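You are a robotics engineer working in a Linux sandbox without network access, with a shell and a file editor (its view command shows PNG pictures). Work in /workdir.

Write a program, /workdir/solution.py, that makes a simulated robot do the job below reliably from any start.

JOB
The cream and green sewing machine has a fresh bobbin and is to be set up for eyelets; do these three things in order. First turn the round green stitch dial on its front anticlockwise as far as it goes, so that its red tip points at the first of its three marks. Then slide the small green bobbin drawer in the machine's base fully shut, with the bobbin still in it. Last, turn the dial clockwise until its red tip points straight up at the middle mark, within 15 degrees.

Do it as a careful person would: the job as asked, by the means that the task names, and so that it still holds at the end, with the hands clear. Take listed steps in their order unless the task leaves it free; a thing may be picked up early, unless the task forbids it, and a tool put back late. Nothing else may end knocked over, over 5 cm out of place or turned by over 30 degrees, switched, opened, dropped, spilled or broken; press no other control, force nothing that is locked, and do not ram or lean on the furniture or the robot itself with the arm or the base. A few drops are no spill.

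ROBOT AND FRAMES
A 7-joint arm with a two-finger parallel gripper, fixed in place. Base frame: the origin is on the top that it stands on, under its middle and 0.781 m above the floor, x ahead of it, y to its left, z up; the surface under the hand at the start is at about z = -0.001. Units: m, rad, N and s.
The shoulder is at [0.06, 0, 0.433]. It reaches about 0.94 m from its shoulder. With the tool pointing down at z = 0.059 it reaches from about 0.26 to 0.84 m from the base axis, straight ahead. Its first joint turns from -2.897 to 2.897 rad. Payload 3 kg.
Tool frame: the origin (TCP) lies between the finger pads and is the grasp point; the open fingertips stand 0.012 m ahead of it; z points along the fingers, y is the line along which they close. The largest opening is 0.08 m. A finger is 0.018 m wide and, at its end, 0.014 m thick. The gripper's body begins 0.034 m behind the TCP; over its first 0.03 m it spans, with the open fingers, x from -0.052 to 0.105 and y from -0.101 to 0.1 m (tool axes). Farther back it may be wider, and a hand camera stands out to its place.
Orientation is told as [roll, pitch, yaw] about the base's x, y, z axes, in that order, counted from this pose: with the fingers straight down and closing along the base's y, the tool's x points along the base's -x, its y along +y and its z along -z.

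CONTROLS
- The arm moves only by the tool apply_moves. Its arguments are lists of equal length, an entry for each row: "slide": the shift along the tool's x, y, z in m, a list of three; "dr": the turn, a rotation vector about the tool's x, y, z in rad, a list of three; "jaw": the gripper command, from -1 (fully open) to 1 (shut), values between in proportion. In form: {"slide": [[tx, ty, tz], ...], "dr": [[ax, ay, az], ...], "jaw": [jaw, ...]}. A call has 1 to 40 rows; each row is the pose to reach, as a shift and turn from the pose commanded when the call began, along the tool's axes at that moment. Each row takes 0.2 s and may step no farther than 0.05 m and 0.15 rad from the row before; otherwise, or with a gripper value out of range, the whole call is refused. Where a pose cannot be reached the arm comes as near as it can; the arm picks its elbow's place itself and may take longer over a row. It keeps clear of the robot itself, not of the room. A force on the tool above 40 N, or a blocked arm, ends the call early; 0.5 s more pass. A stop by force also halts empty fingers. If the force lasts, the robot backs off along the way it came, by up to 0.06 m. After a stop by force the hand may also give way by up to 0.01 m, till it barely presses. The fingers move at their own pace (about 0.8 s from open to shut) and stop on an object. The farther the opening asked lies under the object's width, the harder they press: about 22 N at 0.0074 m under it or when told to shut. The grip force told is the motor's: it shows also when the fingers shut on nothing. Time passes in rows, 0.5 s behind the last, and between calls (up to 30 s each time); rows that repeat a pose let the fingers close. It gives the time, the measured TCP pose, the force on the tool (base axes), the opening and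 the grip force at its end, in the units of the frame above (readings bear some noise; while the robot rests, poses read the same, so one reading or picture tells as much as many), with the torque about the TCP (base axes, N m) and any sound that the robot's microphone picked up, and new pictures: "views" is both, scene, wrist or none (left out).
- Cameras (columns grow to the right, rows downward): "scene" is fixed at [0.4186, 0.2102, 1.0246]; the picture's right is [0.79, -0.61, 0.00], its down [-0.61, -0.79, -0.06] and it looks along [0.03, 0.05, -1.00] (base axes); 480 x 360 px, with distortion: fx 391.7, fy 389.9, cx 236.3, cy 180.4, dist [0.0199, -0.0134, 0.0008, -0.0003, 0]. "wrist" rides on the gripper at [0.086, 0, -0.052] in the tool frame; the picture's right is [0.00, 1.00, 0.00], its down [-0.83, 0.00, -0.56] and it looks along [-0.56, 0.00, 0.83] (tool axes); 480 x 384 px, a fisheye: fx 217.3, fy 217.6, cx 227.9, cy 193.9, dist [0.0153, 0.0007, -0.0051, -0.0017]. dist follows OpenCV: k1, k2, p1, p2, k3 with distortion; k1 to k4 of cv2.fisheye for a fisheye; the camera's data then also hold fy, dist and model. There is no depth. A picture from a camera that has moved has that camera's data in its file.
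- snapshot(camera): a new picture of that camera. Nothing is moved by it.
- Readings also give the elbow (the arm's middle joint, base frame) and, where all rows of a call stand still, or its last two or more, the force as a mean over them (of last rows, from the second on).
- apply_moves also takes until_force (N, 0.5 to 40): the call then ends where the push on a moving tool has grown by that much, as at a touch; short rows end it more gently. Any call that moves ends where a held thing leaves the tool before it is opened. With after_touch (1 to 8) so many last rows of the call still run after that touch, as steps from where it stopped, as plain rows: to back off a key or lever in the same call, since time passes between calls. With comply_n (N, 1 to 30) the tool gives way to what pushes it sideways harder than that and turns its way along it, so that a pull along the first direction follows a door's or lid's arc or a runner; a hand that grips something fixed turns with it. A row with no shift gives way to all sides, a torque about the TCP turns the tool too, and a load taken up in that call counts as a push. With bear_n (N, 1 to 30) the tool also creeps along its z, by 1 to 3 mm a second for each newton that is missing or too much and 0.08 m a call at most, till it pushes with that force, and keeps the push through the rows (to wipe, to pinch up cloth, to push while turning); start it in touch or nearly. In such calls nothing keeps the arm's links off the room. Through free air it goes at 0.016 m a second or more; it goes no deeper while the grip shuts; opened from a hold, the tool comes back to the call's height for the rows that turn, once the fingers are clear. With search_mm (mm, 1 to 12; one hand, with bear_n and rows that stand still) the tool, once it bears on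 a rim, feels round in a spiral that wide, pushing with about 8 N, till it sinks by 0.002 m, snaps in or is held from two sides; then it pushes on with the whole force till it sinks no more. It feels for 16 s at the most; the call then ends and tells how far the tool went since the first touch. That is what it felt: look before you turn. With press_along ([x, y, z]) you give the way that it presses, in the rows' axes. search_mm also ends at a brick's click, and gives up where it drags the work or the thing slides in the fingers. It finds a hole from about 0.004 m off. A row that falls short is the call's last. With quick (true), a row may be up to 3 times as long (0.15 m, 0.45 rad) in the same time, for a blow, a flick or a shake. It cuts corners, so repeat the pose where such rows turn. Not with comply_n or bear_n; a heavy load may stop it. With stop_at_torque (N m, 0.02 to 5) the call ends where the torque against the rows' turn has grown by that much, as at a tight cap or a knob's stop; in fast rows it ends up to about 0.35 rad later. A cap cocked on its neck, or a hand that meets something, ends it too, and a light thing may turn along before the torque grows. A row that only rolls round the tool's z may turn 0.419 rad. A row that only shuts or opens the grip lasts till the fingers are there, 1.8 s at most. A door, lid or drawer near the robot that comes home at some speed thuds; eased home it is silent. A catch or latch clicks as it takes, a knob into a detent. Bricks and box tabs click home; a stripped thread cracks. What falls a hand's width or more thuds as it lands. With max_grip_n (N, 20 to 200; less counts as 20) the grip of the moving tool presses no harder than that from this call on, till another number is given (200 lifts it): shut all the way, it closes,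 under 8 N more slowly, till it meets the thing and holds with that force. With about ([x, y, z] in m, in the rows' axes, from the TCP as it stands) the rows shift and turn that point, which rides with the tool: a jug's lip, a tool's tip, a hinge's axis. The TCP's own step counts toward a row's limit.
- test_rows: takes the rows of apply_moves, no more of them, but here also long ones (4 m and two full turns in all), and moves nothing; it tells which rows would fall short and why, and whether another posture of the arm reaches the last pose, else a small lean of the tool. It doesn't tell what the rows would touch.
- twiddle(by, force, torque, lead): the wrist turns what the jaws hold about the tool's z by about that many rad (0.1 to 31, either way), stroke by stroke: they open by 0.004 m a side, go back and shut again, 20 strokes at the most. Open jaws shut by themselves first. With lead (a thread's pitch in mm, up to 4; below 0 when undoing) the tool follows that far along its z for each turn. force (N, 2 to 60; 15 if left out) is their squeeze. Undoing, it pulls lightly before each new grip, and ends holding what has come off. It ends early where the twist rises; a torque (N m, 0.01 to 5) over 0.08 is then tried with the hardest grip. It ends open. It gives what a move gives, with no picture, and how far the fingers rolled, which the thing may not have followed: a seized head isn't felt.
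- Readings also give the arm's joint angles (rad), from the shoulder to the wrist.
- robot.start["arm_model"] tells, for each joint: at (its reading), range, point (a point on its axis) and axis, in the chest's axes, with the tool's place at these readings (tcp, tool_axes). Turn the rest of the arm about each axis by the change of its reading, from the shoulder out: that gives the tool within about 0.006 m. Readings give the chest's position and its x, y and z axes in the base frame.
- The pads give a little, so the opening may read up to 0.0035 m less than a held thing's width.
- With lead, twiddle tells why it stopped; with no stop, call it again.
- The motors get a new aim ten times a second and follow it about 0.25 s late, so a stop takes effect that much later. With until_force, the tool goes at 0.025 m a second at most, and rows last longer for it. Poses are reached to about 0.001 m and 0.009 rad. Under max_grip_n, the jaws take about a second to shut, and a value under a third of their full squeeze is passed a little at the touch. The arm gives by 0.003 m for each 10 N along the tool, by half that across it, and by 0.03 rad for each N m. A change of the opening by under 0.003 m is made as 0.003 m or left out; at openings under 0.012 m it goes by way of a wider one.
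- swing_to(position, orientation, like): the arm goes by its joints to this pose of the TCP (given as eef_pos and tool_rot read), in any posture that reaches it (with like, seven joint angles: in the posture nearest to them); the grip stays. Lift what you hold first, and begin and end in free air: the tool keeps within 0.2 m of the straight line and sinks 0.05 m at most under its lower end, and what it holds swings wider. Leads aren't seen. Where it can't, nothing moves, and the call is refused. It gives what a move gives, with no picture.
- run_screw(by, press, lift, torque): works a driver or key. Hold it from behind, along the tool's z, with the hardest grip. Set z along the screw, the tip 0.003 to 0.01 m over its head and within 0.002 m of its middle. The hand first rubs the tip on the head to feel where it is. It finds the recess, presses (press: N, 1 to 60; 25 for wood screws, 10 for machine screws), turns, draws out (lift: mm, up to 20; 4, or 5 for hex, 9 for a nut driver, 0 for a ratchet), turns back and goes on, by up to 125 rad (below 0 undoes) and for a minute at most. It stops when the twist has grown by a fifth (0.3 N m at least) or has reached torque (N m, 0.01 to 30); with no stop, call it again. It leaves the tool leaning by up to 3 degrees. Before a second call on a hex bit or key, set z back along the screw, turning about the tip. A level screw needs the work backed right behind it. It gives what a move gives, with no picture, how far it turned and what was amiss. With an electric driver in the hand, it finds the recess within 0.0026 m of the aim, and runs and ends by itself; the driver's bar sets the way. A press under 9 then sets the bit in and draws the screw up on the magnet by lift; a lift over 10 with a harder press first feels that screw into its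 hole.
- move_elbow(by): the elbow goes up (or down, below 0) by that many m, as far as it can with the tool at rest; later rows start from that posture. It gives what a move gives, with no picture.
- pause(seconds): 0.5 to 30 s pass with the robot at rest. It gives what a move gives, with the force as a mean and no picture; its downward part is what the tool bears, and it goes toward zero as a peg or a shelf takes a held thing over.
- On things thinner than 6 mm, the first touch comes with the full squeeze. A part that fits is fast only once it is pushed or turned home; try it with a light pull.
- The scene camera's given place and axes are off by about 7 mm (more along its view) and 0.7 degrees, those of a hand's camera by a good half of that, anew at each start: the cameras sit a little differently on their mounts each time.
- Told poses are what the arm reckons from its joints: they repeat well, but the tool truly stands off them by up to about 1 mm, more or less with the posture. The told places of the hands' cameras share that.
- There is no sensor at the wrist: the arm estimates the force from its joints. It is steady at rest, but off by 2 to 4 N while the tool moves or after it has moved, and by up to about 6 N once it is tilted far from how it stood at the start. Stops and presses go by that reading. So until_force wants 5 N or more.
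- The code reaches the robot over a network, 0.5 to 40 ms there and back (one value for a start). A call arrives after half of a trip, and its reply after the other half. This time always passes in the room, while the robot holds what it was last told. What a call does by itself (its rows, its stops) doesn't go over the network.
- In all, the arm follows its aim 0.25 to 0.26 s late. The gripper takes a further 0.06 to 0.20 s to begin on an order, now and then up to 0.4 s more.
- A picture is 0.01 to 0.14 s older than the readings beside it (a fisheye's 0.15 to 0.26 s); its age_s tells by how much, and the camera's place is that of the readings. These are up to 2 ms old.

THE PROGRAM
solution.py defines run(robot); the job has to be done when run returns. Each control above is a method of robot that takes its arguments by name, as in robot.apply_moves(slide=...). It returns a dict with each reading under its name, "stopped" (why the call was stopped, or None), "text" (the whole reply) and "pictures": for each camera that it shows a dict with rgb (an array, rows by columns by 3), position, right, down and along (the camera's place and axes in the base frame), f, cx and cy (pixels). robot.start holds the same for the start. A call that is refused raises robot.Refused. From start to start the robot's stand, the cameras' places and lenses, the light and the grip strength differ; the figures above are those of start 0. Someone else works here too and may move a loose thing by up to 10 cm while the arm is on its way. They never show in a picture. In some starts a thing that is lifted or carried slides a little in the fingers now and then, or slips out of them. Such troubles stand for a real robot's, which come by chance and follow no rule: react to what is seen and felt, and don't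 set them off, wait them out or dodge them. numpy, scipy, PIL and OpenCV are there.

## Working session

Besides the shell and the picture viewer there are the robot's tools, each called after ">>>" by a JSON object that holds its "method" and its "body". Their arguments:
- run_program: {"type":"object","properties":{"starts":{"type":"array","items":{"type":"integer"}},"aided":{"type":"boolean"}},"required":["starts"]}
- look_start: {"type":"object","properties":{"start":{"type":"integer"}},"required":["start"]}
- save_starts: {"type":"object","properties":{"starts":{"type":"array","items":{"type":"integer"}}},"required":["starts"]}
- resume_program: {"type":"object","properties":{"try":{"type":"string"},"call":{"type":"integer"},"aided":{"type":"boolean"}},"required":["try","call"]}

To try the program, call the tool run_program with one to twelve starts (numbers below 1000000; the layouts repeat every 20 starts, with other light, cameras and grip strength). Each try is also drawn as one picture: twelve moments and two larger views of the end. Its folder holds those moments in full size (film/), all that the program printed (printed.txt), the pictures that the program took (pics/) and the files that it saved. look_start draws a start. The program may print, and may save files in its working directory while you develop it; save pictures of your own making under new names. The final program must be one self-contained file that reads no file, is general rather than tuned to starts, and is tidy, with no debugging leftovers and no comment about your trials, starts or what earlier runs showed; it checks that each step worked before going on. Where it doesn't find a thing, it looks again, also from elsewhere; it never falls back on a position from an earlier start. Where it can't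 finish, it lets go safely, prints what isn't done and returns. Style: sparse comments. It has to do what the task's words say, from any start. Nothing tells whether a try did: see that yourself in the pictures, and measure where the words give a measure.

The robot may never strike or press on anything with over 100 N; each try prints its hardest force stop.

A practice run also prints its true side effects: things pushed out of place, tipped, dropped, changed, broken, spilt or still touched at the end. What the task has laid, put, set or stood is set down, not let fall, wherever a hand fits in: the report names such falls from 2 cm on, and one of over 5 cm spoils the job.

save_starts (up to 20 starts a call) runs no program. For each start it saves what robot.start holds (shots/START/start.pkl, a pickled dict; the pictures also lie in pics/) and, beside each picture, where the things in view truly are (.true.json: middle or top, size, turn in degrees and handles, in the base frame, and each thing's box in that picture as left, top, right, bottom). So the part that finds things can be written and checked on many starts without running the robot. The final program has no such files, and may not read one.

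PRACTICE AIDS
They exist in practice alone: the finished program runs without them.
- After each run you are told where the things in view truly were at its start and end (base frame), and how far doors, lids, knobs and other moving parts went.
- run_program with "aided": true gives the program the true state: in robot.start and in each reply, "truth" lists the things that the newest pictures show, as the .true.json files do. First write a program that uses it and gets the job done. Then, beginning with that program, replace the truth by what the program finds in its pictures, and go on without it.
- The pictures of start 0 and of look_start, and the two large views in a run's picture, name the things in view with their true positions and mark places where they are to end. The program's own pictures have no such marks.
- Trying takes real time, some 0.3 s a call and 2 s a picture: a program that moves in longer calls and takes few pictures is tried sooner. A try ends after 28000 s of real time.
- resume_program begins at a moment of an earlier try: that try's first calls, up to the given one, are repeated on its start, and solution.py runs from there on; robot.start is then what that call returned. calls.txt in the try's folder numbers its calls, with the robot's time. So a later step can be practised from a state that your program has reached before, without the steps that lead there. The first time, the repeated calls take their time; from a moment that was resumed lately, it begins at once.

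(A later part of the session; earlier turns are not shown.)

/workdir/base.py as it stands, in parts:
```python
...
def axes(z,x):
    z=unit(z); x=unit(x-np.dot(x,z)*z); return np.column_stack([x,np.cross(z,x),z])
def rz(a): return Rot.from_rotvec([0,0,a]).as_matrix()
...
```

>>> {"method": "run_program", "body": {"starts": [0,9], "aided": true}}

```text
start 0: the program ran to its end; ended at 30 s after 22 calls; force stops 0; side effects: none; picture: runs/002_start0/film.png
truly, at the start (base frame, m): sewing machine stitch dial middle [0.533, 0.156, 0.199], turned to 160.0 degrees (shut 0.0, open 160.0); bobbin case drawer middle [0.675, 0.386, 0.033], slid to 0.0581 (shut 0.0, open 0.06); thread spool middle [0.602, -0.292, 0.38], turned 119.0 degrees; thread spool middle [0.635, -0.263, 0.38], turned 125.0 degrees; thread spool middle [0.567, -0.322, 0.38], turned 84.0 degrees; thread spool middle [0.671, -0.231, 0.38], turned -51.0 degrees; thread spool middle [0.704, -0.2, 0.38], turned 139.0 degrees; thread spool middle [0.535, -0.353, 0.38], turned -150.0 degrees; thread spool middle [0.735, -0.169, 0.38], turned 20.0 degrees; thread spool middle [0.502, -0.382, 0.38], turned 84.0 degrees; hand wheel middle [0.525, 0.058, 0.239], turned to -0.0 degrees (shut 0.0, open 360.0); thread spool middle [0.619, 0.142, 0.312], turned -121.0 degrees; bobbin winder plug middle [0.639, -0.292, 0.129], turned -138.0 degrees; thread spool middle [0.838, -0.082, 0.38], turned 123.0 degrees; magnifier lamp plug middle [0.557, -0.365, 0.129], turned -138.0 degrees; sewing machine plug middle [0.743, -0.198, 0.129], turned -138.0 degrees
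truly, at the end (base frame, m): sewing machine stitch dial middle [0.533, 0.156, 0.199], turned to 160.0 degrees (shut 0.0, open 160.0); bobbin case drawer middle [0.675, 0.386, 0.033], slid to 0.0581 (shut 0.0, open 0.06); bobbin middle [0.691, 0.368, 0.035], turned 42.0 degrees; leather tab middle [0.761, 0.478, 0.001], turned 40.0 degrees; leather tab middle [0.794, 0.447, 0.001], turned 37.0 degrees; leather tab middle [0.827, 0.416, 0.001], turned 42.0 degrees; needle bar middle [0.768, 0.282, 0.141], slid to 0.0002 (shut 0.0, open 0.024); presser foot lifter middle [0.806, 0.296, 0.149], slid to 0.0002 (shut 0.0, open 0.014); sewing machine start key middle [0.678, 0.264, 0.227], slid to -0.0 (shut 0.0, open 0.002); sewing machine middle [0.68, 0.203, 0.15], turned -138.0 degrees; snap press lever middle [0.9, 0.465, 0.154], turned to -0.0 degrees (shut 0.0, open 50.0); snap fastener middle [0.889, 0.605, 0.001], turned 42.0 degrees; snap fastener middle [0.918, 0.572, 0.001], turned 42.0 degrees; snap fastener middle [0.926, 0.609, 0.001], turned 42.0 degrees; snap fastener middle [0.955, 0.576, 0.001], turned 42.0 degrees; sewing machine power switch middle [0.504, 0.085, 0.035], turned to -0.0 degrees (shut 0.0, open 50.0)
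truly, parts that move: sewing machine stitch dial turns from 0 (shut) to 160 (open) degrees: 160 at the start, 160 to 160 on the way, 160 at the end; bobbin case drawer slides from 0 (shut) to 60 (open) mm: 58.1 at the start, 58.1 to 58.1 on the way, 58.1 at the end; hand wheel turns from 0 (shut) to 360 (open) degrees: -0 at the start, -0 to -0 on the way, -0 at the end; sewing machine start key slides from 0 (shut) to 2 (open) mm: -0 at the start, -0 to -0 on the way, -0 at the end; bobbin winder start key slides from 0 (shut) to 2 (open) mm: -0 at the start, -0 to -0 on the way, -0 at the end; sewing machine power switch turns from 0 (shut) to 50 (open) degrees: -0 at the start, -0 to -0 on the way, -0 at the end; winder spindle turns from 0 (shut) to 360 (open) degrees: 0 at the start, 0 to 0 on the way, 0 at the end; presser foot lifter slides from 0 (shut) to 14 (open) mm: 0.2 at the start, 0.2 to 0.2 on the way, 0.2 at the end
09] None [0.712, 0.723, 0.463, 1.997, -1.391, 1.976, -0.389] [0.236, 0.2011, 0.6212] [1.7, -1.1, -0.7] [-0.12, -0.12, -0.23] 0.08 0.0
taken dict_keys(['stopped', 'text', 'taken', 'truth', 'pictures'])
mv 11.2 [ 0.     -0.0003 -0.0003] [ 0.     -0.0038 -0.0007] None [0.597, 0.824, 0.356, 2.135, -1.52, 1.843, -0.192] [0.2792, 0.1828, 0.591] [2.0, -1.0, -0.5] [-0.15, -0.17, -0.21] 0.08 0.0
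mv 12.1 [ 0.0001  0.0003 -0.0005] [ 0.001 -0.    -0.   ] None [0.541, 0.799, 0.297, 2.162, -1.599, 1.778, -0.201] [0.289, 0.1658, 0.5969] [1.1, -1.9, -1.6] [-0.17, -0.15, -0.03] 0.08 0.0
mv 13.1 [-0.      0.0004  0.0009] [-0.      0.0037 -0.0015] None [0.529, 0.679, 0.314, 2.232, -1.58, 1.766, -0.251] [0.2711, 0.1531, 0.63] [2.7, -1.0, -2.0] [-0.22, -0.25, -0.28] 0.08 0.0
mv 16.0 [ 0.0002 -0.0004 -0.0009] [-0.0018  0.0002 -0.0034] None [0.52, 0.686, 0.321, 2.231, -1.587, 1.773, 1.155] [0.2731, 0.1519, 0.6279] [1.2, -1.3, -2.1] [-0.22, -0.24, -0.13] 0.08 0.0
mv 18.9 [-0.0002  0.0002  0.0002] [ 0.002  -0.0021  0.0024] None [0.541, 0.679, 0.304, 2.231, -1.574, 1.763, -0.253] [0.2701, 0.1549, 0.6299] [1.6, -1.5, -1.8] [-0.18, -0.22, -0.09] 0.08 0.2
mv 22.0 [-0.0001 -0.0001  0.    ] [-0.0055 -0.0036  0.0012] None [0.536, 0.674, 0.305, 2.236, -1.58, 1.754, -1.751] [0.2701, 0.154, 0.631] [2.0, -2.1, -1.1] [-0.22, -0.05, -0.09] 0.08 0.1
mv 25.2 [ 0.0002  0.0001 -0.0001] [ 0.002  -0.0006 -0.0024] None [0.684, 0.731, 0.387, 2.15, -1.403, 1.876, -0.236] [0.2479, 0.193, 0.6169] [2.3, -2.2, -1.1] [-0.1, -0.24, -0.11] 0.08 0.1
mv 27.5 [-0.0004  0.0008 -0.0001] [-0.0009 -0.0007  0.0035] None [0.415, 0.691, 0.45, 1.969, -1.939, 0.904, -0.749] [0.2821, 0.137, 0.629] [1.0, -1.0, -0.9] [0.04, -0.09, 0.08] 0.08 0.1
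mv 28.8 [ 0.001  -0.0009  0.    ] [ 0.0013 -0.001  -0.0023] None [0.449, 0.991, 0.375, 1.642, -2.023, 0.864, -0.784] [0.3229, 0.16, 0.5421] [1.2, 0.9, -0.6] [-0.04, -0.05, 0.1] 0.08 0.1
mv 29.7 [-0.0003 -0.0007 -0.0005] [-0.0008 -0.001   0.0006] None [0.456, 1.126, 0.356, 1.545, -2.096, 0.864, -0.737] [0.333, 0.1659, 0.499] [2.1, 0.1, -0.1] [-0.08, 0.13, 0.09] 0.08 0.0
t: 29.7
eef_pos: [0.623, 0.4424, 0.0435]
tool_rot: [0.002, 0.958, 3.095]
ft_force: [2.1, 0.1, -0.1]
moment: [-0.08, 0.13, 0.09]
grip_width: 0.08
grip_force: 0.0
joint angles: [0.456, 1.126, 0.356, 1.545, -2.096, 0.864, -0.737]
elbow: [0.333, 0.1659, 0.499]
joints allow a turn about the tool's z of: [3.142, -2.967]
chest position: [0.0001, -0.0001, 0.433]
chest axes: [[1.0, 0.0, 0.0], [0.0, 1.0, 0.0], [0.0, 0.0, 1.0]]

start 9: the program ran to its end; ended at 30 s after 22 calls; force stops 0; side effects: none; picture: runs/002_start9/film.png
truly, at the start (base frame, m): sewing machine stitch dial middle [0.606, 0.245, 0.199], turned to 160.0 degrees (shut 0.0, open 160.0); bobbin case drawer middle [0.733, 0.484, 0.033], slid to 0.0572 (shut 0.0, open 0.06); thread spool middle [0.694, 0.237, 0.312], turned -116.0 degrees; hand wheel middle [0.606, 0.147, 0.239], turned to -0.0 degrees (shut 0.0, open 360.0); sewing machine start key middle [0.743, 0.363, 0.227], slid to -0.0 (shut 0.0, open 0.002); bobbin winder start key middle [0.447, 0.169, 0.04], slid to -0.0 (shut 0.0, open 0.002); sewing machine middle [0.75, 0.303, 0.149], turned -134.0 degrees; empty bobbin middle [0.488, 0.262, 0.004], turned 46.0 degrees; winder spindle middle [0.432, 0.101, 0.042], turned to 0.0 degrees (shut 0.0, open 360.0); sewing machine power switch middle [0.583, 0.173, 0.035], turned to -0.0 degrees (shut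 0.0, open 50.0); empty bobbin middle [0.517, 0.283, 0.004], turned 46.0 degrees; bobbin winder middle [0.455, 0.142, 0.025], turned -134.0 degrees; empty bobbin middle [0.546, 0.304, 0.004], turned 46.0 degrees
truly, at the end (base frame, m): sewing machine stitch dial middle [0.606, 0.245, 0.199], turned to 160.0 degrees (shut 0.0, open 160.0); bobbin case drawer middle [0.733, 0.484, 0.033], slid to 0.0572 (shut 0.0, open 0.06); bobbin middle [0.751, 0.467, 0.034], turned 46.0 degrees; leather tab middle [0.812, 0.582, 0.001], turned 44.0 degrees; leather tab middle [0.847, 0.554, 0.001], turned 41.0 degrees; leather tab middle [0.882, 0.525, 0.001], turned 46.0 degrees; needle bar middle [0.833, 0.388, 0.141], slid to 0.0002 (shut 0.0, open 0.024); presser foot lifter middle [0.869, 0.404, 0.149], slid to 0.0002 (shut 0.0, open 0.014); empty bobbin middle [0.546, 0.304, 0.004], turned 46.0 degrees; sewing machine middle [0.75, 0.303, 0.149], turned -134.0 degrees; snap press lever middle [0.952, 0.579, 0.153], turned to -0.0 degrees (shut 0.0, open 50.0); empty bobbin middle [0.517, 0.283, 0.004], turned 46.0 degrees; snap fastener middle [0.93, 0.718, 0.001], turned 46.0 degrees; snap fastener middle [0.962, 0.688, 0.001], turned 46.0 degrees; empty bobbin middle [0.488, 0.262, 0.004], turned 46.0 degrees; snap fastener middle [0.967, 0.725, 0.001], turned 46.0 degrees
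truly, parts that move: sewing machine stitch dial turns from 0 (shut) to 160 (open) degrees: 160 at the start, 160 to 160 on the way, 160 at the end; bobbin case drawer slides from 0 (shut) to 60 (open) mm: 57.2 at the start, 57.2 to 57.2 on the way, 57.2 at the end; hand wheel turns from 0 (shut) to 360 (open) degrees: -0 at the start, -0 to -0 on the way, -0 at the end; sewing machine start key slides from 0 (shut) to 2 (open) mm: -0 at the start, -0 to -0 on the way, -0 at the end; bobbin winder start key slides from 0 (shut) to 2 (open) mm: -0 at the start, -0 to -0 on the way, -0 at the end; winder spindle turns from 0 (shut) to 360 (open) degrees: 0 at the start, 0 to 0 on the way, 0 at the end; sewing machine power switch turns from 0 (shut) to 50 (open) degrees: -0 at the start, -0 to -0 on the way, -0 at the end; presser foot lifter slides from 0 (shut) to 14 (open) mm: 0.2 at the start, 0.2 to 0.2 on the way, 0.2 at the end
2] [ 0.0021 -0.0001 -0.0002] None [0.997, 0.848, 0.138, 1.66, -1.391, 1.824, -0.6] [0.209, 0.2509, 0.581] [-2.0, 2.5, 1.0] [-0.26, 0.14, -0.16] 0.08 0.0
taken dict_keys(['stopped', 'text', 'taken', 'truth', 'pictures'])
mv 10.6 [-0.0006  0.0014  0.0001] [-0.0028  0.0001  0.0004] None [0.895, 0.918, 0.061, 1.819, -1.47, 1.667, -0.398] [0.244, 0.2379, 0.5601] [-1.2, 1.1, -1.2] [-0.24, 0.01, -0.1] 0.08 0.0
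mv 11.5 [-0.0005  0.0002 -0.0001] [-0.002  0.     0.   ] None [0.841, 0.906, 0.014, 1.841, -1.531, 1.599, -0.393] [0.2591, 0.2241, 0.563] [-3.2, 2.3, 0.6] [-0.09, -0.02, -0.06] 0.08 0.1
mv 12.5 [ 0.0003 -0.0003  0.0001] [-0.001  -0.0002 -0.0001] None [0.841, 0.801, 0.012, 1.909, -1.531, 1.597, -0.431] [0.249, 0.2132, 0.5939] [-2.4, 2.3, -1.2] [-0.15, -0.09, -0.04] 0.08 0.1
mv 15.4 [0.0001 0.     0.0003] [ 0.     -0.0002 -0.0029] None [0.86, 0.803, -0.007, 1.908, -1.52, 1.588, 0.97] [0.2461, 0.2149, 0.593] [-0.8, 2.8, -1.1] [-0.28, -0.01, -0.25] 0.08 0.1
mv 18.4 [0.0001 0.0001 0.    ] [0.0048 0.0029 0.0083] None [0.853, 0.803, 0.0, 1.906, -1.52, 1.592, -0.442] [0.247, 0.2149, 0.5929] [-2.5, 2.5, -0.7] [-0.14, 0.0, 0.05] 0.08 0.0
mv 21.5 [-0.0005 -0.0003 -0.0005] [ 0.0051  0.0016 -0.0013] None [0.834, 0.808, 0.024, 1.904, -1.536, 1.613, -1.929] [0.2498, 0.2129, 0.5919] [-2.8, 1.7, -0.9] [-0.3, -0.08, 0.02] 0.08 0.0
mv 24.8 [-0.0002 -0.0006  0.0001] [-0.003  -0.001  -0.0068] None [0.977, 0.831, 0.073, 1.852, -1.396, 1.717, -0.435] [0.2172, 0.2431, 0.5851] [-3.4, 2.7, -0.4] [-0.14, 0.09, -0.06] 0.08 0.1
mv 27.1 [-0.0006  0.0002 -0.    ] [-0.0008  0.0023 -0.0009] None [0.705, 0.871, 0.168, 1.562, -1.726, 0.721, -0.946] [0.2751, 0.2008, 0.575] [-4.3, 3.1, 0.9] [-0.36, -0.11, -0.29] 0.08 0.1
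mv 28.6 [-0.0001 -0.0003  0.0004] [-0.0014 -0.002  -0.0011] None [0.689, 1.239, 0.157, 1.108, -1.688, 0.675, -1.08] [0.303, 0.2168, 0.459] [-2.5, 2.5, 2.7] [-0.37, -0.02, -0.14] 0.08 0.0
mv 29.8 [ 0.0001  0.0005 -0.0004] [0. 0. 0.] None [0.696, 1.414, 0.14, 0.927, -1.691, 0.651, -1.087] [0.3019, 0.2171, 0.402] [-4.2, 3.5, 0.6] [-0.37, -0.14, -0.41] 0.08 0.1
t: 29.8
eef_pos: [0.6786, 0.5385, 0.0436]
tool_rot: [-0.005, 0.955, -3.131]
ft_force: [-4.2, 3.5, 0.6]
moment: [-0.37, -0.14, -0.41]
grip_width: 0.08
grip_force: 0.1
joint angles: [0.696, 1.414, 0.14, 0.927, -1.691, 0.651, -1.087]
elbow: [0.3019, 0.2171, 0.402]
joints allow a turn about the tool's z of: [3.142, -2.443]
chest position: [-0.0001, 0.0001, 0.4328]
chest axes: [[1.0, 0.0, 0.0], [0.0, 1.0, 0.0], [0.0, 0.0, 1.0]]
```

```bash
cd /workdir; ls runs/002_start0 runs/002_start0/*/; cat runs/002_start0/calls.txt | cut -c1-200 | head -8; cat > mont.py <<'E'
import sys,cv2,numpy as np
def mont(L,out,n=4,s=1):
    L=[cv2.resize(i,None,fx=s,fy=s,interpolation=cv2.INTER_CUBIC if s>1 else cv2.INTER_AREA) for i in L]
    h=max(i.shape[0] for i in L);w=max(i.shape[1] for i in L)
    L=[cv2.copyMakeBorder(i,0,h-i.shape[0],0,w-i.shape[1],0) for i in L]
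    L=L+[np.zeros_like(L[0])]*(-len(L)%n)
    cv2.imwrite(out,np.vstack([np.hstack(L[i:i+n]) for i in range(0,len(L),n)]))
if __name__=='__main__':
    mont([cv2.imread(f) for f in sys.argv[4:]],sys.argv[1],int(sys.argv[2]),float(sys.argv[3]))
E
python mont.py pics/m.png 4 1 runs/002_start0/pics/*wrist.png
```

```text
runs/002_start0:
calls.txt
film
film.png
log.pkl
pics
printed.txt
solution.py

runs/002_start0/film/:
00_0s.png
01_0s.png
02_10s.png
03_10s.png
04_16s.png
05_16s.png
06_22s.png
07_22s.png
08_27s.png
09_27s.png
10_30s.png
11_30s.png

runs/002_start0/pics/:
000_scene.json
000_scene.png
000_wrist.json
000_wrist.png
005_wrist.json
005_wrist.png
007_wrist.json
007_wrist.png
009_wrist.json
009_wrist.png
011_wrist.json
011_wrist.png
014_wrist.json
014_wrist.png
018_wrist.json
018_wrist.png
022_wrist.json
022_wrist.png
024_wrist.json
024_wrist.png
026_wrist.json
026_wrist.png
1 0.9 s apply_moves
2 4.6 s apply_moves
3 9.7 s apply_moves
4 9.7 s snapshot
5 11.2 s apply_moves
6 11.2 s snapshot
7 12.1 s apply_moves
8 12.1 s snapshot
```

View /workdir/pics/m.png

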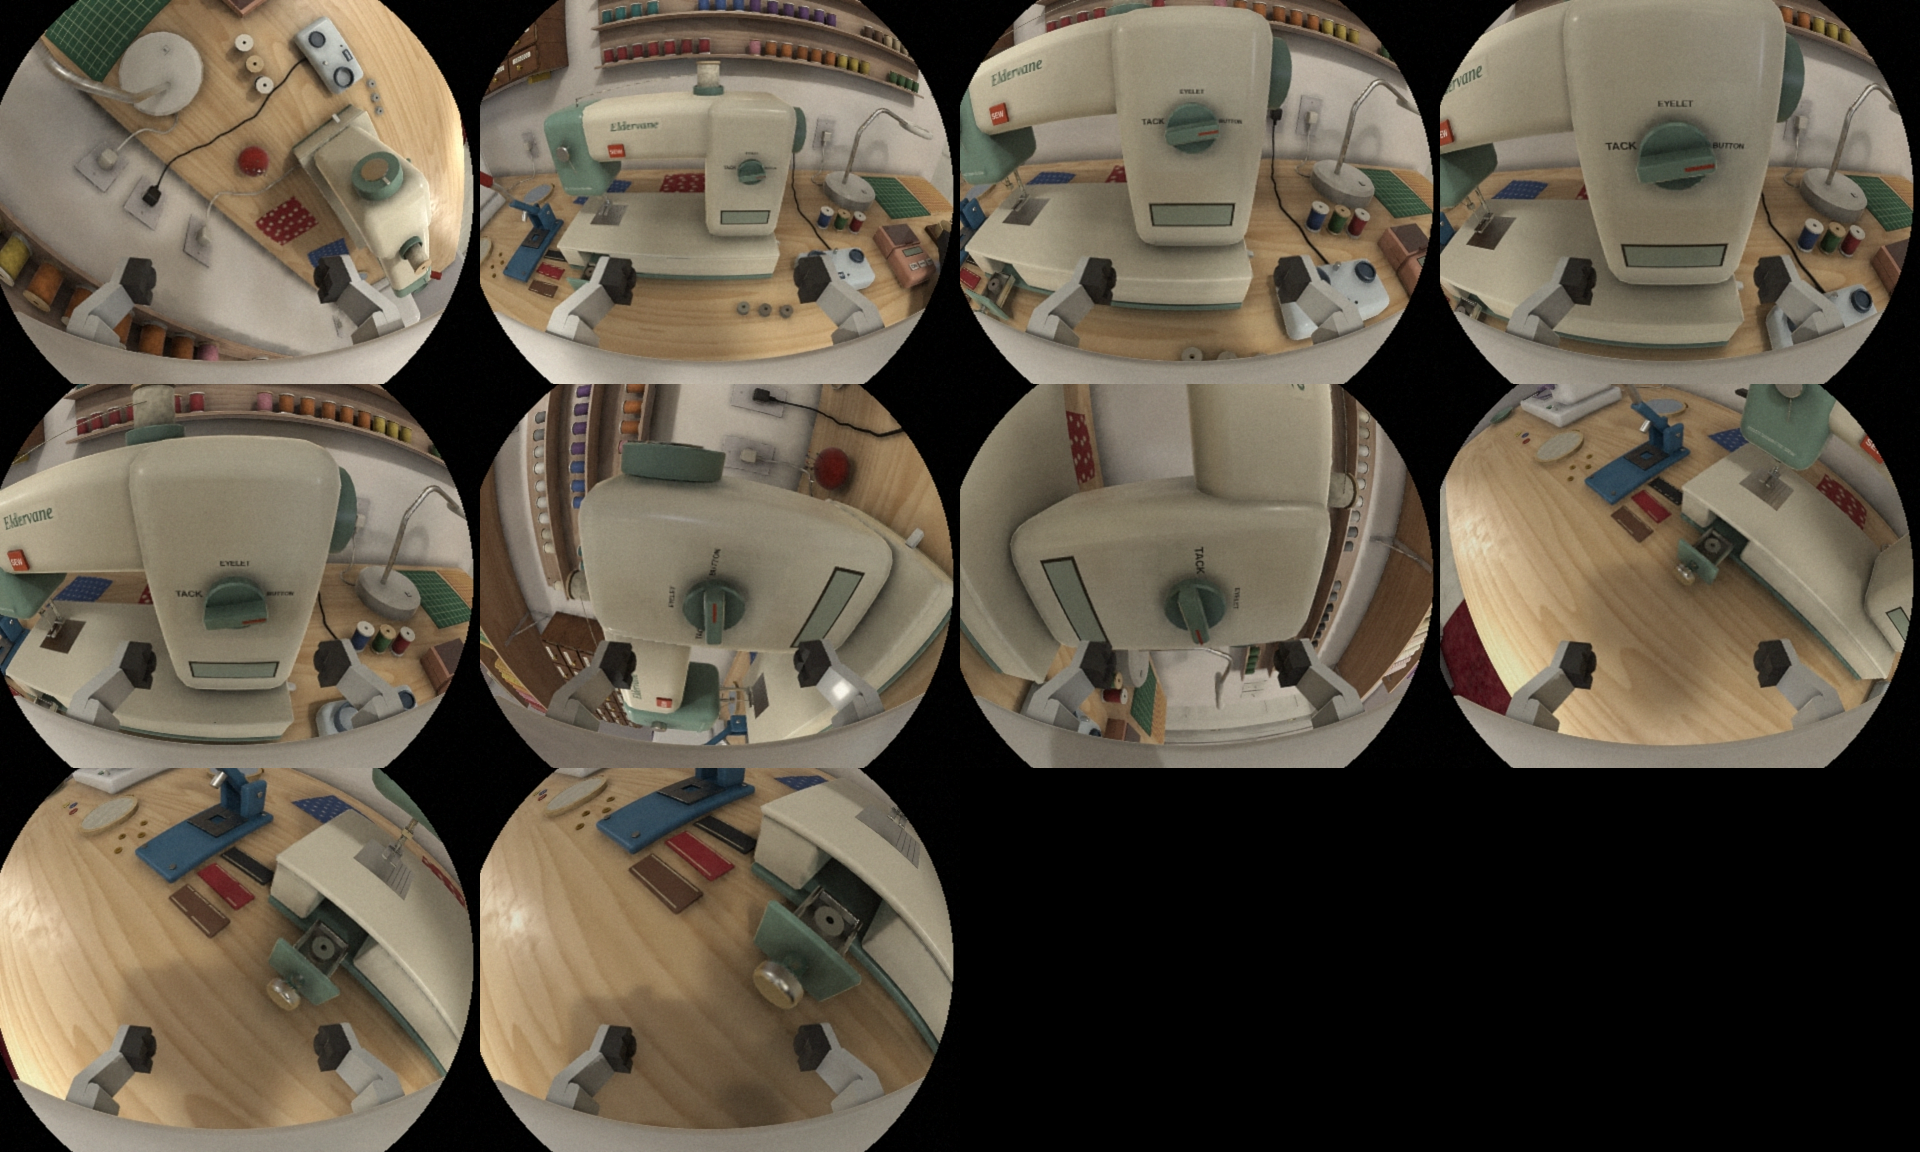

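View /workdir/runs/002_start0/film.png

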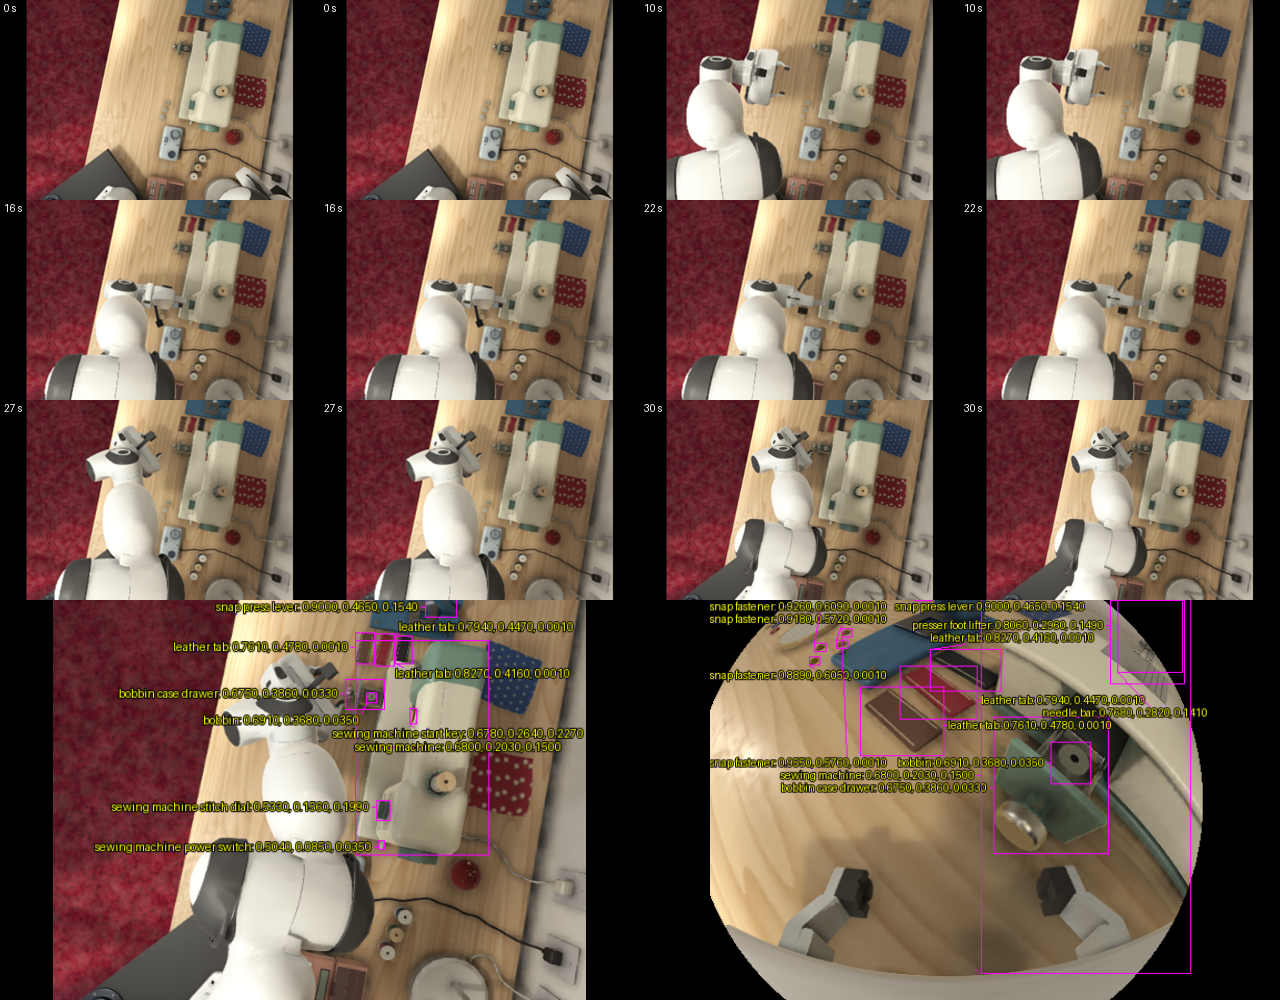

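```bash
cd /workdir; cat > cam.py <<'E'
import numpy as np, cv2
def project(c,P):
    q=(np.asarray(P)-c['position'])@np.array([c['right'],c['down'],c['along']]).T
    k=c['dist']; 
    if c['model']=='fisheye':
        r=np.hypot(q[...,0],q[...,1])+1e-12; t=np.arctan2(r,q[...,2]); t2=t*t
        g=t*(1+t2*(k[0]+t2*(k[1]+t2*(k[2]+t2*k[3]))))/r; x=q[...,0]*g;y=q[...,1]*g
    else:
        a=q[...,0]/q[...,2];b=q[...,1]/q[...,2];r2=a*a+b*b;g=1+r2*(k[0]+r2*(k[1]+r2*k[4]))
        x=a*g+2*k[2]*a*b+k[3]*(r2+2*a*a);y=b*g+k[2]*(r2+2*b*b)+2*k[3]*a*b
    return np.stack([c['f']*x+c['cx'],c['fy']*y+c['cy']],-1)
def frame(T):
    di=[x for x in T if 'dial' in x['name']][0]; dr=[x for x in T if 'drawer' in x['name']][0]
    o=np.array(di['pivot']); v=np.array(dr['centre'])-o
    yaw=np.arctan2(v[1],v[0])-np.arctan2(-0.026-dr['now'],-0.26)
    c,s=np.cos(yaw),np.sin(yaw)
    return o,np.array([[c,-s,0],[s,c,0],[0,0,1]]),(yaw+np.pi)%(2*np.pi)-np.pi
E
cat > z.py <<'E'
import pickle,json,numpy as np,cv2
from cam import *; from mont import mont
L=[]
for s in (0,9):
    log=dict(pickle.load(open(f'runs/002_start{s}/log.pkl','rb')))
    o,M,_=frame(json.load(open(f'shots/{s}/pics/000_scene.true.json'))['things'])
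    for n in ('a2','b','c','d'):
        c=log[n]['pictures']['wrist']
        X,Z=np.meshgrid(np.arange(-240,240)*0.0002,-np.arange(-200,440)*0.0002)
        uv=project(c,o+np.stack([X,X*0+0.005,Z],-1)@M.T).astype('f')
        im=cv2.remap(c['rgb'],uv[...,0],uv[...,1],cv2.INTER_CUBIC)[:,:,::-1].copy()
        im=cv2.convertScaleAbs(im,alpha=1.5)
        for x in range(40,480,50):
            for y in range(0,640,50): cv2.circle(im,(x,y),3 if (x,y)==(240,200) else 1,(255,0,255),-1)
        L.append(im)
mont(L,'pics/m.png',4)
print({k:v for k,v in c.items() if k!='rgb'})
for x in log['g']['truth']:
    print(x['name'],np.round(M.T@(x['centre']-o),4),x.get('size'))
E
python z.py
```

```text
{'position': array([0.5983, 0.3737, 0.2045]), 'right': array([-0.055 , -0.0462,  0.9974]), 'down': array([-0.9773, -0.2023, -0.0632]), 'along': array([ 0.2048, -0.9782, -0.034 ]), 'f': 217.3, 'cx': 227.9, 'cy': 193.9, 'fy': 217.6, 'dist': array([ 0.0153,  0.0007, -0.0051, -0.0017]), 'model': 'fisheye', 'age_s': 0.22}
sewing machine stitch dial [ 0.0006 -0.0078  0.    ] None
bobbin case drawer [-0.2594 -0.083  -0.166 ] None
bobbin [-0.2597 -0.0583 -0.165 ] [0.021, 0.02, 0.012]
leather tab [-0.3847 -0.0945 -0.198 ] [0.075, 0.03, 0.004]
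leather tab [-0.389  -0.0499 -0.198 ] [0.075, 0.03, 0.004]
leather tab [-0.3926 -0.0046 -0.198 ] [0.075, 0.03, 0.004]
needle bar [-0.2601  0.0556 -0.058 ] None
presser foot lifter [-0.2966  0.0703 -0.05  ] None
empty bobbin [ 0.     -0.0919 -0.195 ] [0.021, 0.02, 0.012]
sewing machine [-0.1413  0.0552 -0.05  ] [0.402, 0.18, 0.302]
snap press lever [-0.4801  0.0081 -0.046 ] None
empty bobbin [ 0.0353 -0.0981 -0.195 ] [0.021, 0.02, 0.012]
snap fastener [-0.5645 -0.1045 -0.198 ] [0.013, 0.013, 0.005]
snap fastener [-0.5653 -0.0606 -0.198 ] [0.013, 0.013, 0.005]
empty bobbin [ 0.0705 -0.1043 -0.195 ] [0.021, 0.02, 0.012]
snap fastener [-0.5953 -0.0828 -0.198 ] [0.013, 0.013, 0.005]
```

View /workdir/pics/m.png

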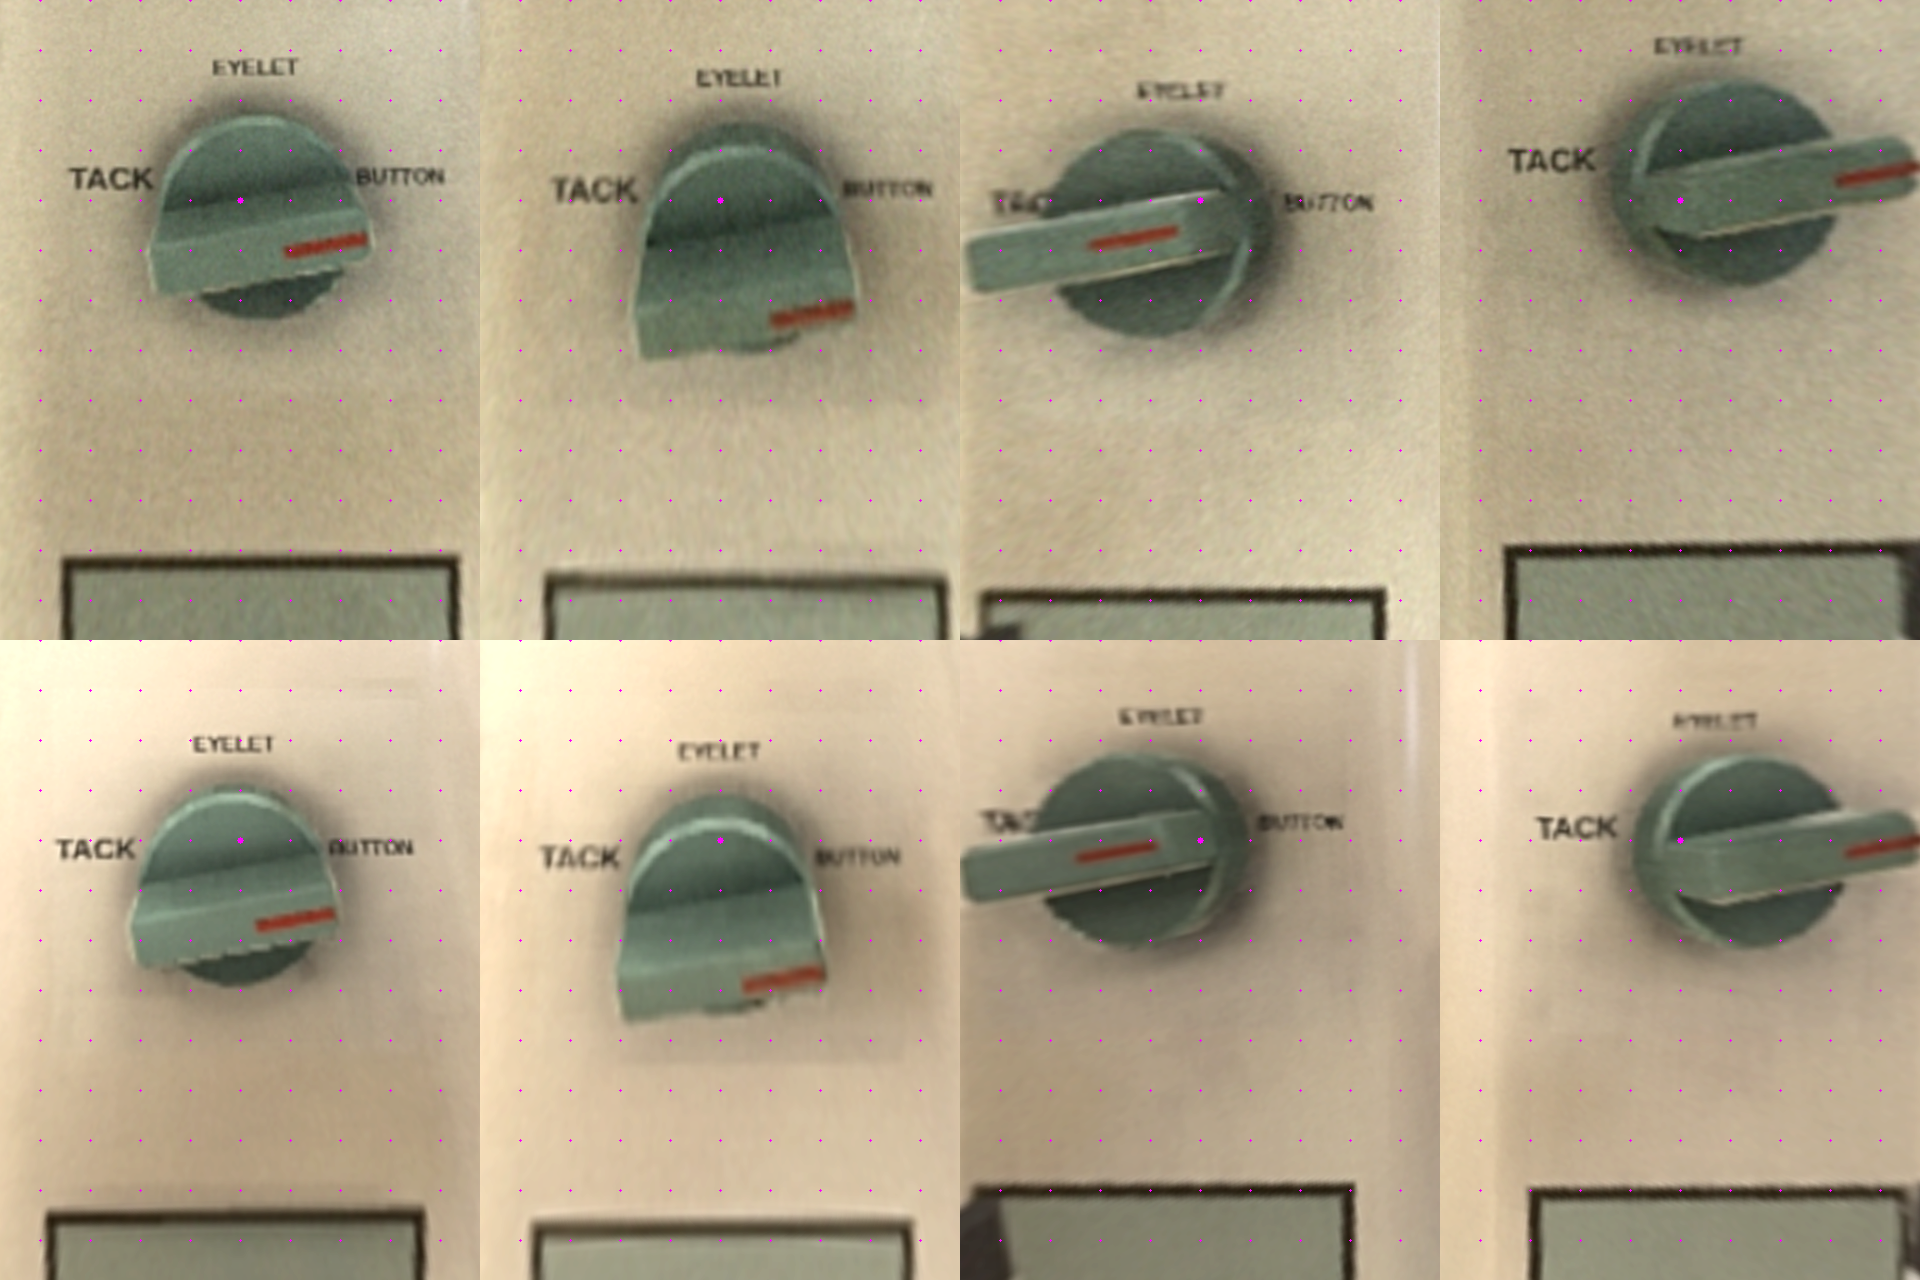

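```bash
cd /workdir; cat > z.py <<'E'
import pickle,json,numpy as np,cv2
from cam import *; from mont import mont
L=[]
def box(x,y,z):
    P=np.array([[a,b,c] for a in x for b in y for c in z]); return [np.linspace(P[i],P[j],20) for i in range(8) for j in range(i) if bin(i^j).count('1')==1]
for s in (0,9):
    log=dict(pickle.load(open(f'runs/002_start{s}/log.pkl','rb')))
    T=json.load(open(f'shots/{s}/pics/000_scene.true.json'))['things']
    o,M,_=frame(T); now=T[1]['now']
    for n in ('f','g'):
        c=log[n]['pictures']['wrist']
        im=cv2.resize(c['rgb'][:,:,::-1],None,fx=3.5,fy=3.5,interpolation=cv2.INTER_CUBIC); im=cv2.convertScaleAbs(im,alpha=1.4)
        for l in box((-.34,.055),(-.035,.145),(-.2,-.135))+box((-.29,-.23),(-.039-now,-.035-now),(-.186,-.146))+box((-.271,-.249),(-.06-now,-.052-now),(-.175,-.153)):
            for p in (project(c,o+l@M.T)+.5)*3.5: cv2.circle(im,tuple(p.astype(int)),1,(255,0,255),-1)
        L.append(im[50:950,700:1650])
mont(L,'pics/m.png',2,0.9)
E
python z.py
cat > opt.py <<'E'
import numpy as np
from base import *
def grid(x,y,z): return np.array([[a,b,c] for a in np.linspace(*x,8) for b in np.linspace(*y,15) for c in np.linspace(*z,3)])
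body=np.vstack([grid((-.035,.035),(-.101,.101),(-.1,-.034)),grid((-.052,.105),(-.04,.04),(-.1,-.034))])
def dbox(P,lo,hi): return np.linalg.norm(np.maximum(0,np.maximum(lo-P,P-hi)),axis=1).min()
for op in (0,0.02,0.04):
  res=[]
  tip=grid((-.009,.009),(-.014-op,.014+op),(0,.012))
  for az in range(0,91,5):
   for el in range(25,76,5):
    for ro in range(-60,31,5):
        a,e=np.radians([az,el]); z=np.array([-np.sin(a)*np.cos(e),np.cos(a)*np.cos(e),-np.sin(e)])
        R=axes(z,np.array([0,0,1.]))@rz(-np.radians(ro))
        t=tip@R.T; c=t[t[:,1].argmax()]
        p=np.array([-.258,-.06,-.161])-c
        B=p+body@R.T
        cl=(B[:,2].min()+.2,dbox(B,np.array([-.34,-.035,-.2]),np.array([.055,.145,-.135])),dbox(B,np.array([-.32,-.015,-.045]),np.array([-.21,.145,.1])))
        d=0
        for dy in (0,-.08):
            v=np.array([.56,-.22,.242])-(p+[0,dy,0]-.207*z); al=v@z; d=max(d,np.hypot(al,np.linalg.norm(v-al*z)-.088))
        res.append((min(cl),d,az,el,ro,*cl))
  res=np.array(res)
  for lim in (.695,.70,.705,.71,.73):
    r=res[res[:,1]<lim]
    if len(r): print(op,lim,r[np.argsort(-r[:,0])[:3]])
E
python opt.py
```

```text
0 0.695 [[ 0.0034  0.6941 50.     50.     30.      0.0128  0.0034  0.013 ]
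 [ 0.0031  0.695  60.     40.     30.      0.0073  0.0031  0.0039]
 [ 0.0027  0.6941 65.     40.     30.      0.0073  0.0031  0.0027]]
0 0.7 [[  0.0073   0.6996  50.      40.      30.       0.0073   0.0086   0.0097]
 [  0.0052   0.6964  45.      55.     -60.       0.0069   0.0052   0.0062]
 [  0.0049   0.6967  55.      40.      30.       0.0073   0.0049   0.0065]]
0 0.705 [[ 0.0073  0.7035 40.     50.     30.      0.0128  0.0073  0.014 ]
 [ 0.0073  0.6996 50.     40.     30.      0.0073  0.0086  0.0097]
 [ 0.0065  0.701  45.     55.     30.      0.0218  0.0065  0.0087]]
0 0.71 [[  0.0082   0.7096  35.      50.      30.       0.0128   0.0082   0.0164]
 [  0.0078   0.7061  40.      55.      30.       0.0218   0.0078   0.0134]
 [  0.0075   0.7056  35.      55.     -55.       0.0082   0.0105   0.0075]]
0 0.73 [[  0.0171   0.7285  15.      50.     -25.       0.0174   0.0302   0.0171]
 [  0.0171   0.7274  15.      50.     -20.       0.0224   0.0315   0.0171]
 [  0.017    0.729   25.      50.      10.       0.0296   0.017    0.0171]]
0.02 0.695 [[  0.0091   0.6935  35.      60.     -50.       0.013    0.0091   0.0091]
 [  0.0069   0.6942  30.      55.     -40.       0.0076   0.0113   0.0069]
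 [  0.0068   0.6921  70.      50.      30.       0.0164   0.0068   0.0107]]
0.02 0.7 [[  0.0097   0.6978  65.      55.      30.       0.025    0.0097   0.0101]
 [  0.0091   0.6994  30.      60.     -50.       0.013    0.0091   0.0147]
 [  0.0091   0.6935  35.      60.     -50.       0.013    0.0091   0.0091]]
0.02 0.705 [[  0.0115   0.7043  25.      60.     -45.       0.0156   0.0138   0.0115]
 [  0.0097   0.6978  65.      55.      30.       0.025    0.0097   0.0101]
 [  0.0097   0.7021  60.      55.      30.       0.025    0.0097   0.0125]]
0.02 0.71 [[  0.013    0.7061  25.      60.     -50.       0.013    0.013    0.0163]
 [  0.0115   0.7043  25.      60.     -45.       0.0156   0.0138   0.0115]
 [  0.0109   0.7081  25.      60.     -55.       0.0109   0.0111   0.0231]]
0.02 0.73 [[  0.0212   0.7276  15.      65.     -60.       0.022    0.0212   0.023 ]
 [  0.0204   0.7252  15.      65.     -55.       0.0233   0.0204   0.0254]
 [  0.0202   0.719   10.      50.     -15.       0.0241   0.0331   0.0202]]
0.04 0.695 [[  0.0143   0.692   20.      60.     -35.       0.0164   0.017    0.0143]
 [  0.0136   0.689   25.      65.     -40.       0.0243   0.014    0.0136]
 [  0.0136   0.694   15.      50.     -20.       0.0136   0.0242   0.0189]]
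0.04 0.7 [[  0.0164   0.6998  15.      60.     -35.       0.0164   0.0203   0.0177]
 [  0.0163   0.6981  20.      65.     -45.       0.0212   0.0163   0.0269]
 [  0.0152   0.6955  20.      65.     -40.       0.0243   0.0152   0.0189]]
0.04 0.705 [[  0.021    0.7029  15.      65.     -40.       0.0243   0.021    0.0232]
 [  0.0207   0.7017  10.      50.     -15.       0.0207   0.0306   0.0211]
 [  0.0168   0.7042  15.      70.     -40.       0.0366   0.0202   0.0168]]
0.04 0.71 [[  0.021    0.7029  15.      65.     -40.       0.0243   0.021    0.0232]
 [  0.0207   0.7017  10.      50.     -15.       0.0207   0.0306   0.0211]
 [  0.0193   0.7081  10.      65.     -35.       0.0279   0.0251   0.0193]]
0.04 0.73 [[  0.0301   0.7273   0.      70.     -40.       0.0366   0.0301   0.0333]
 [  0.0276   0.7257   0.      65.     -35.       0.0279   0.033    0.0276]
 [  0.0272   0.73     5.      70.     -55.       0.0302   0.0272   0.0325]]
```

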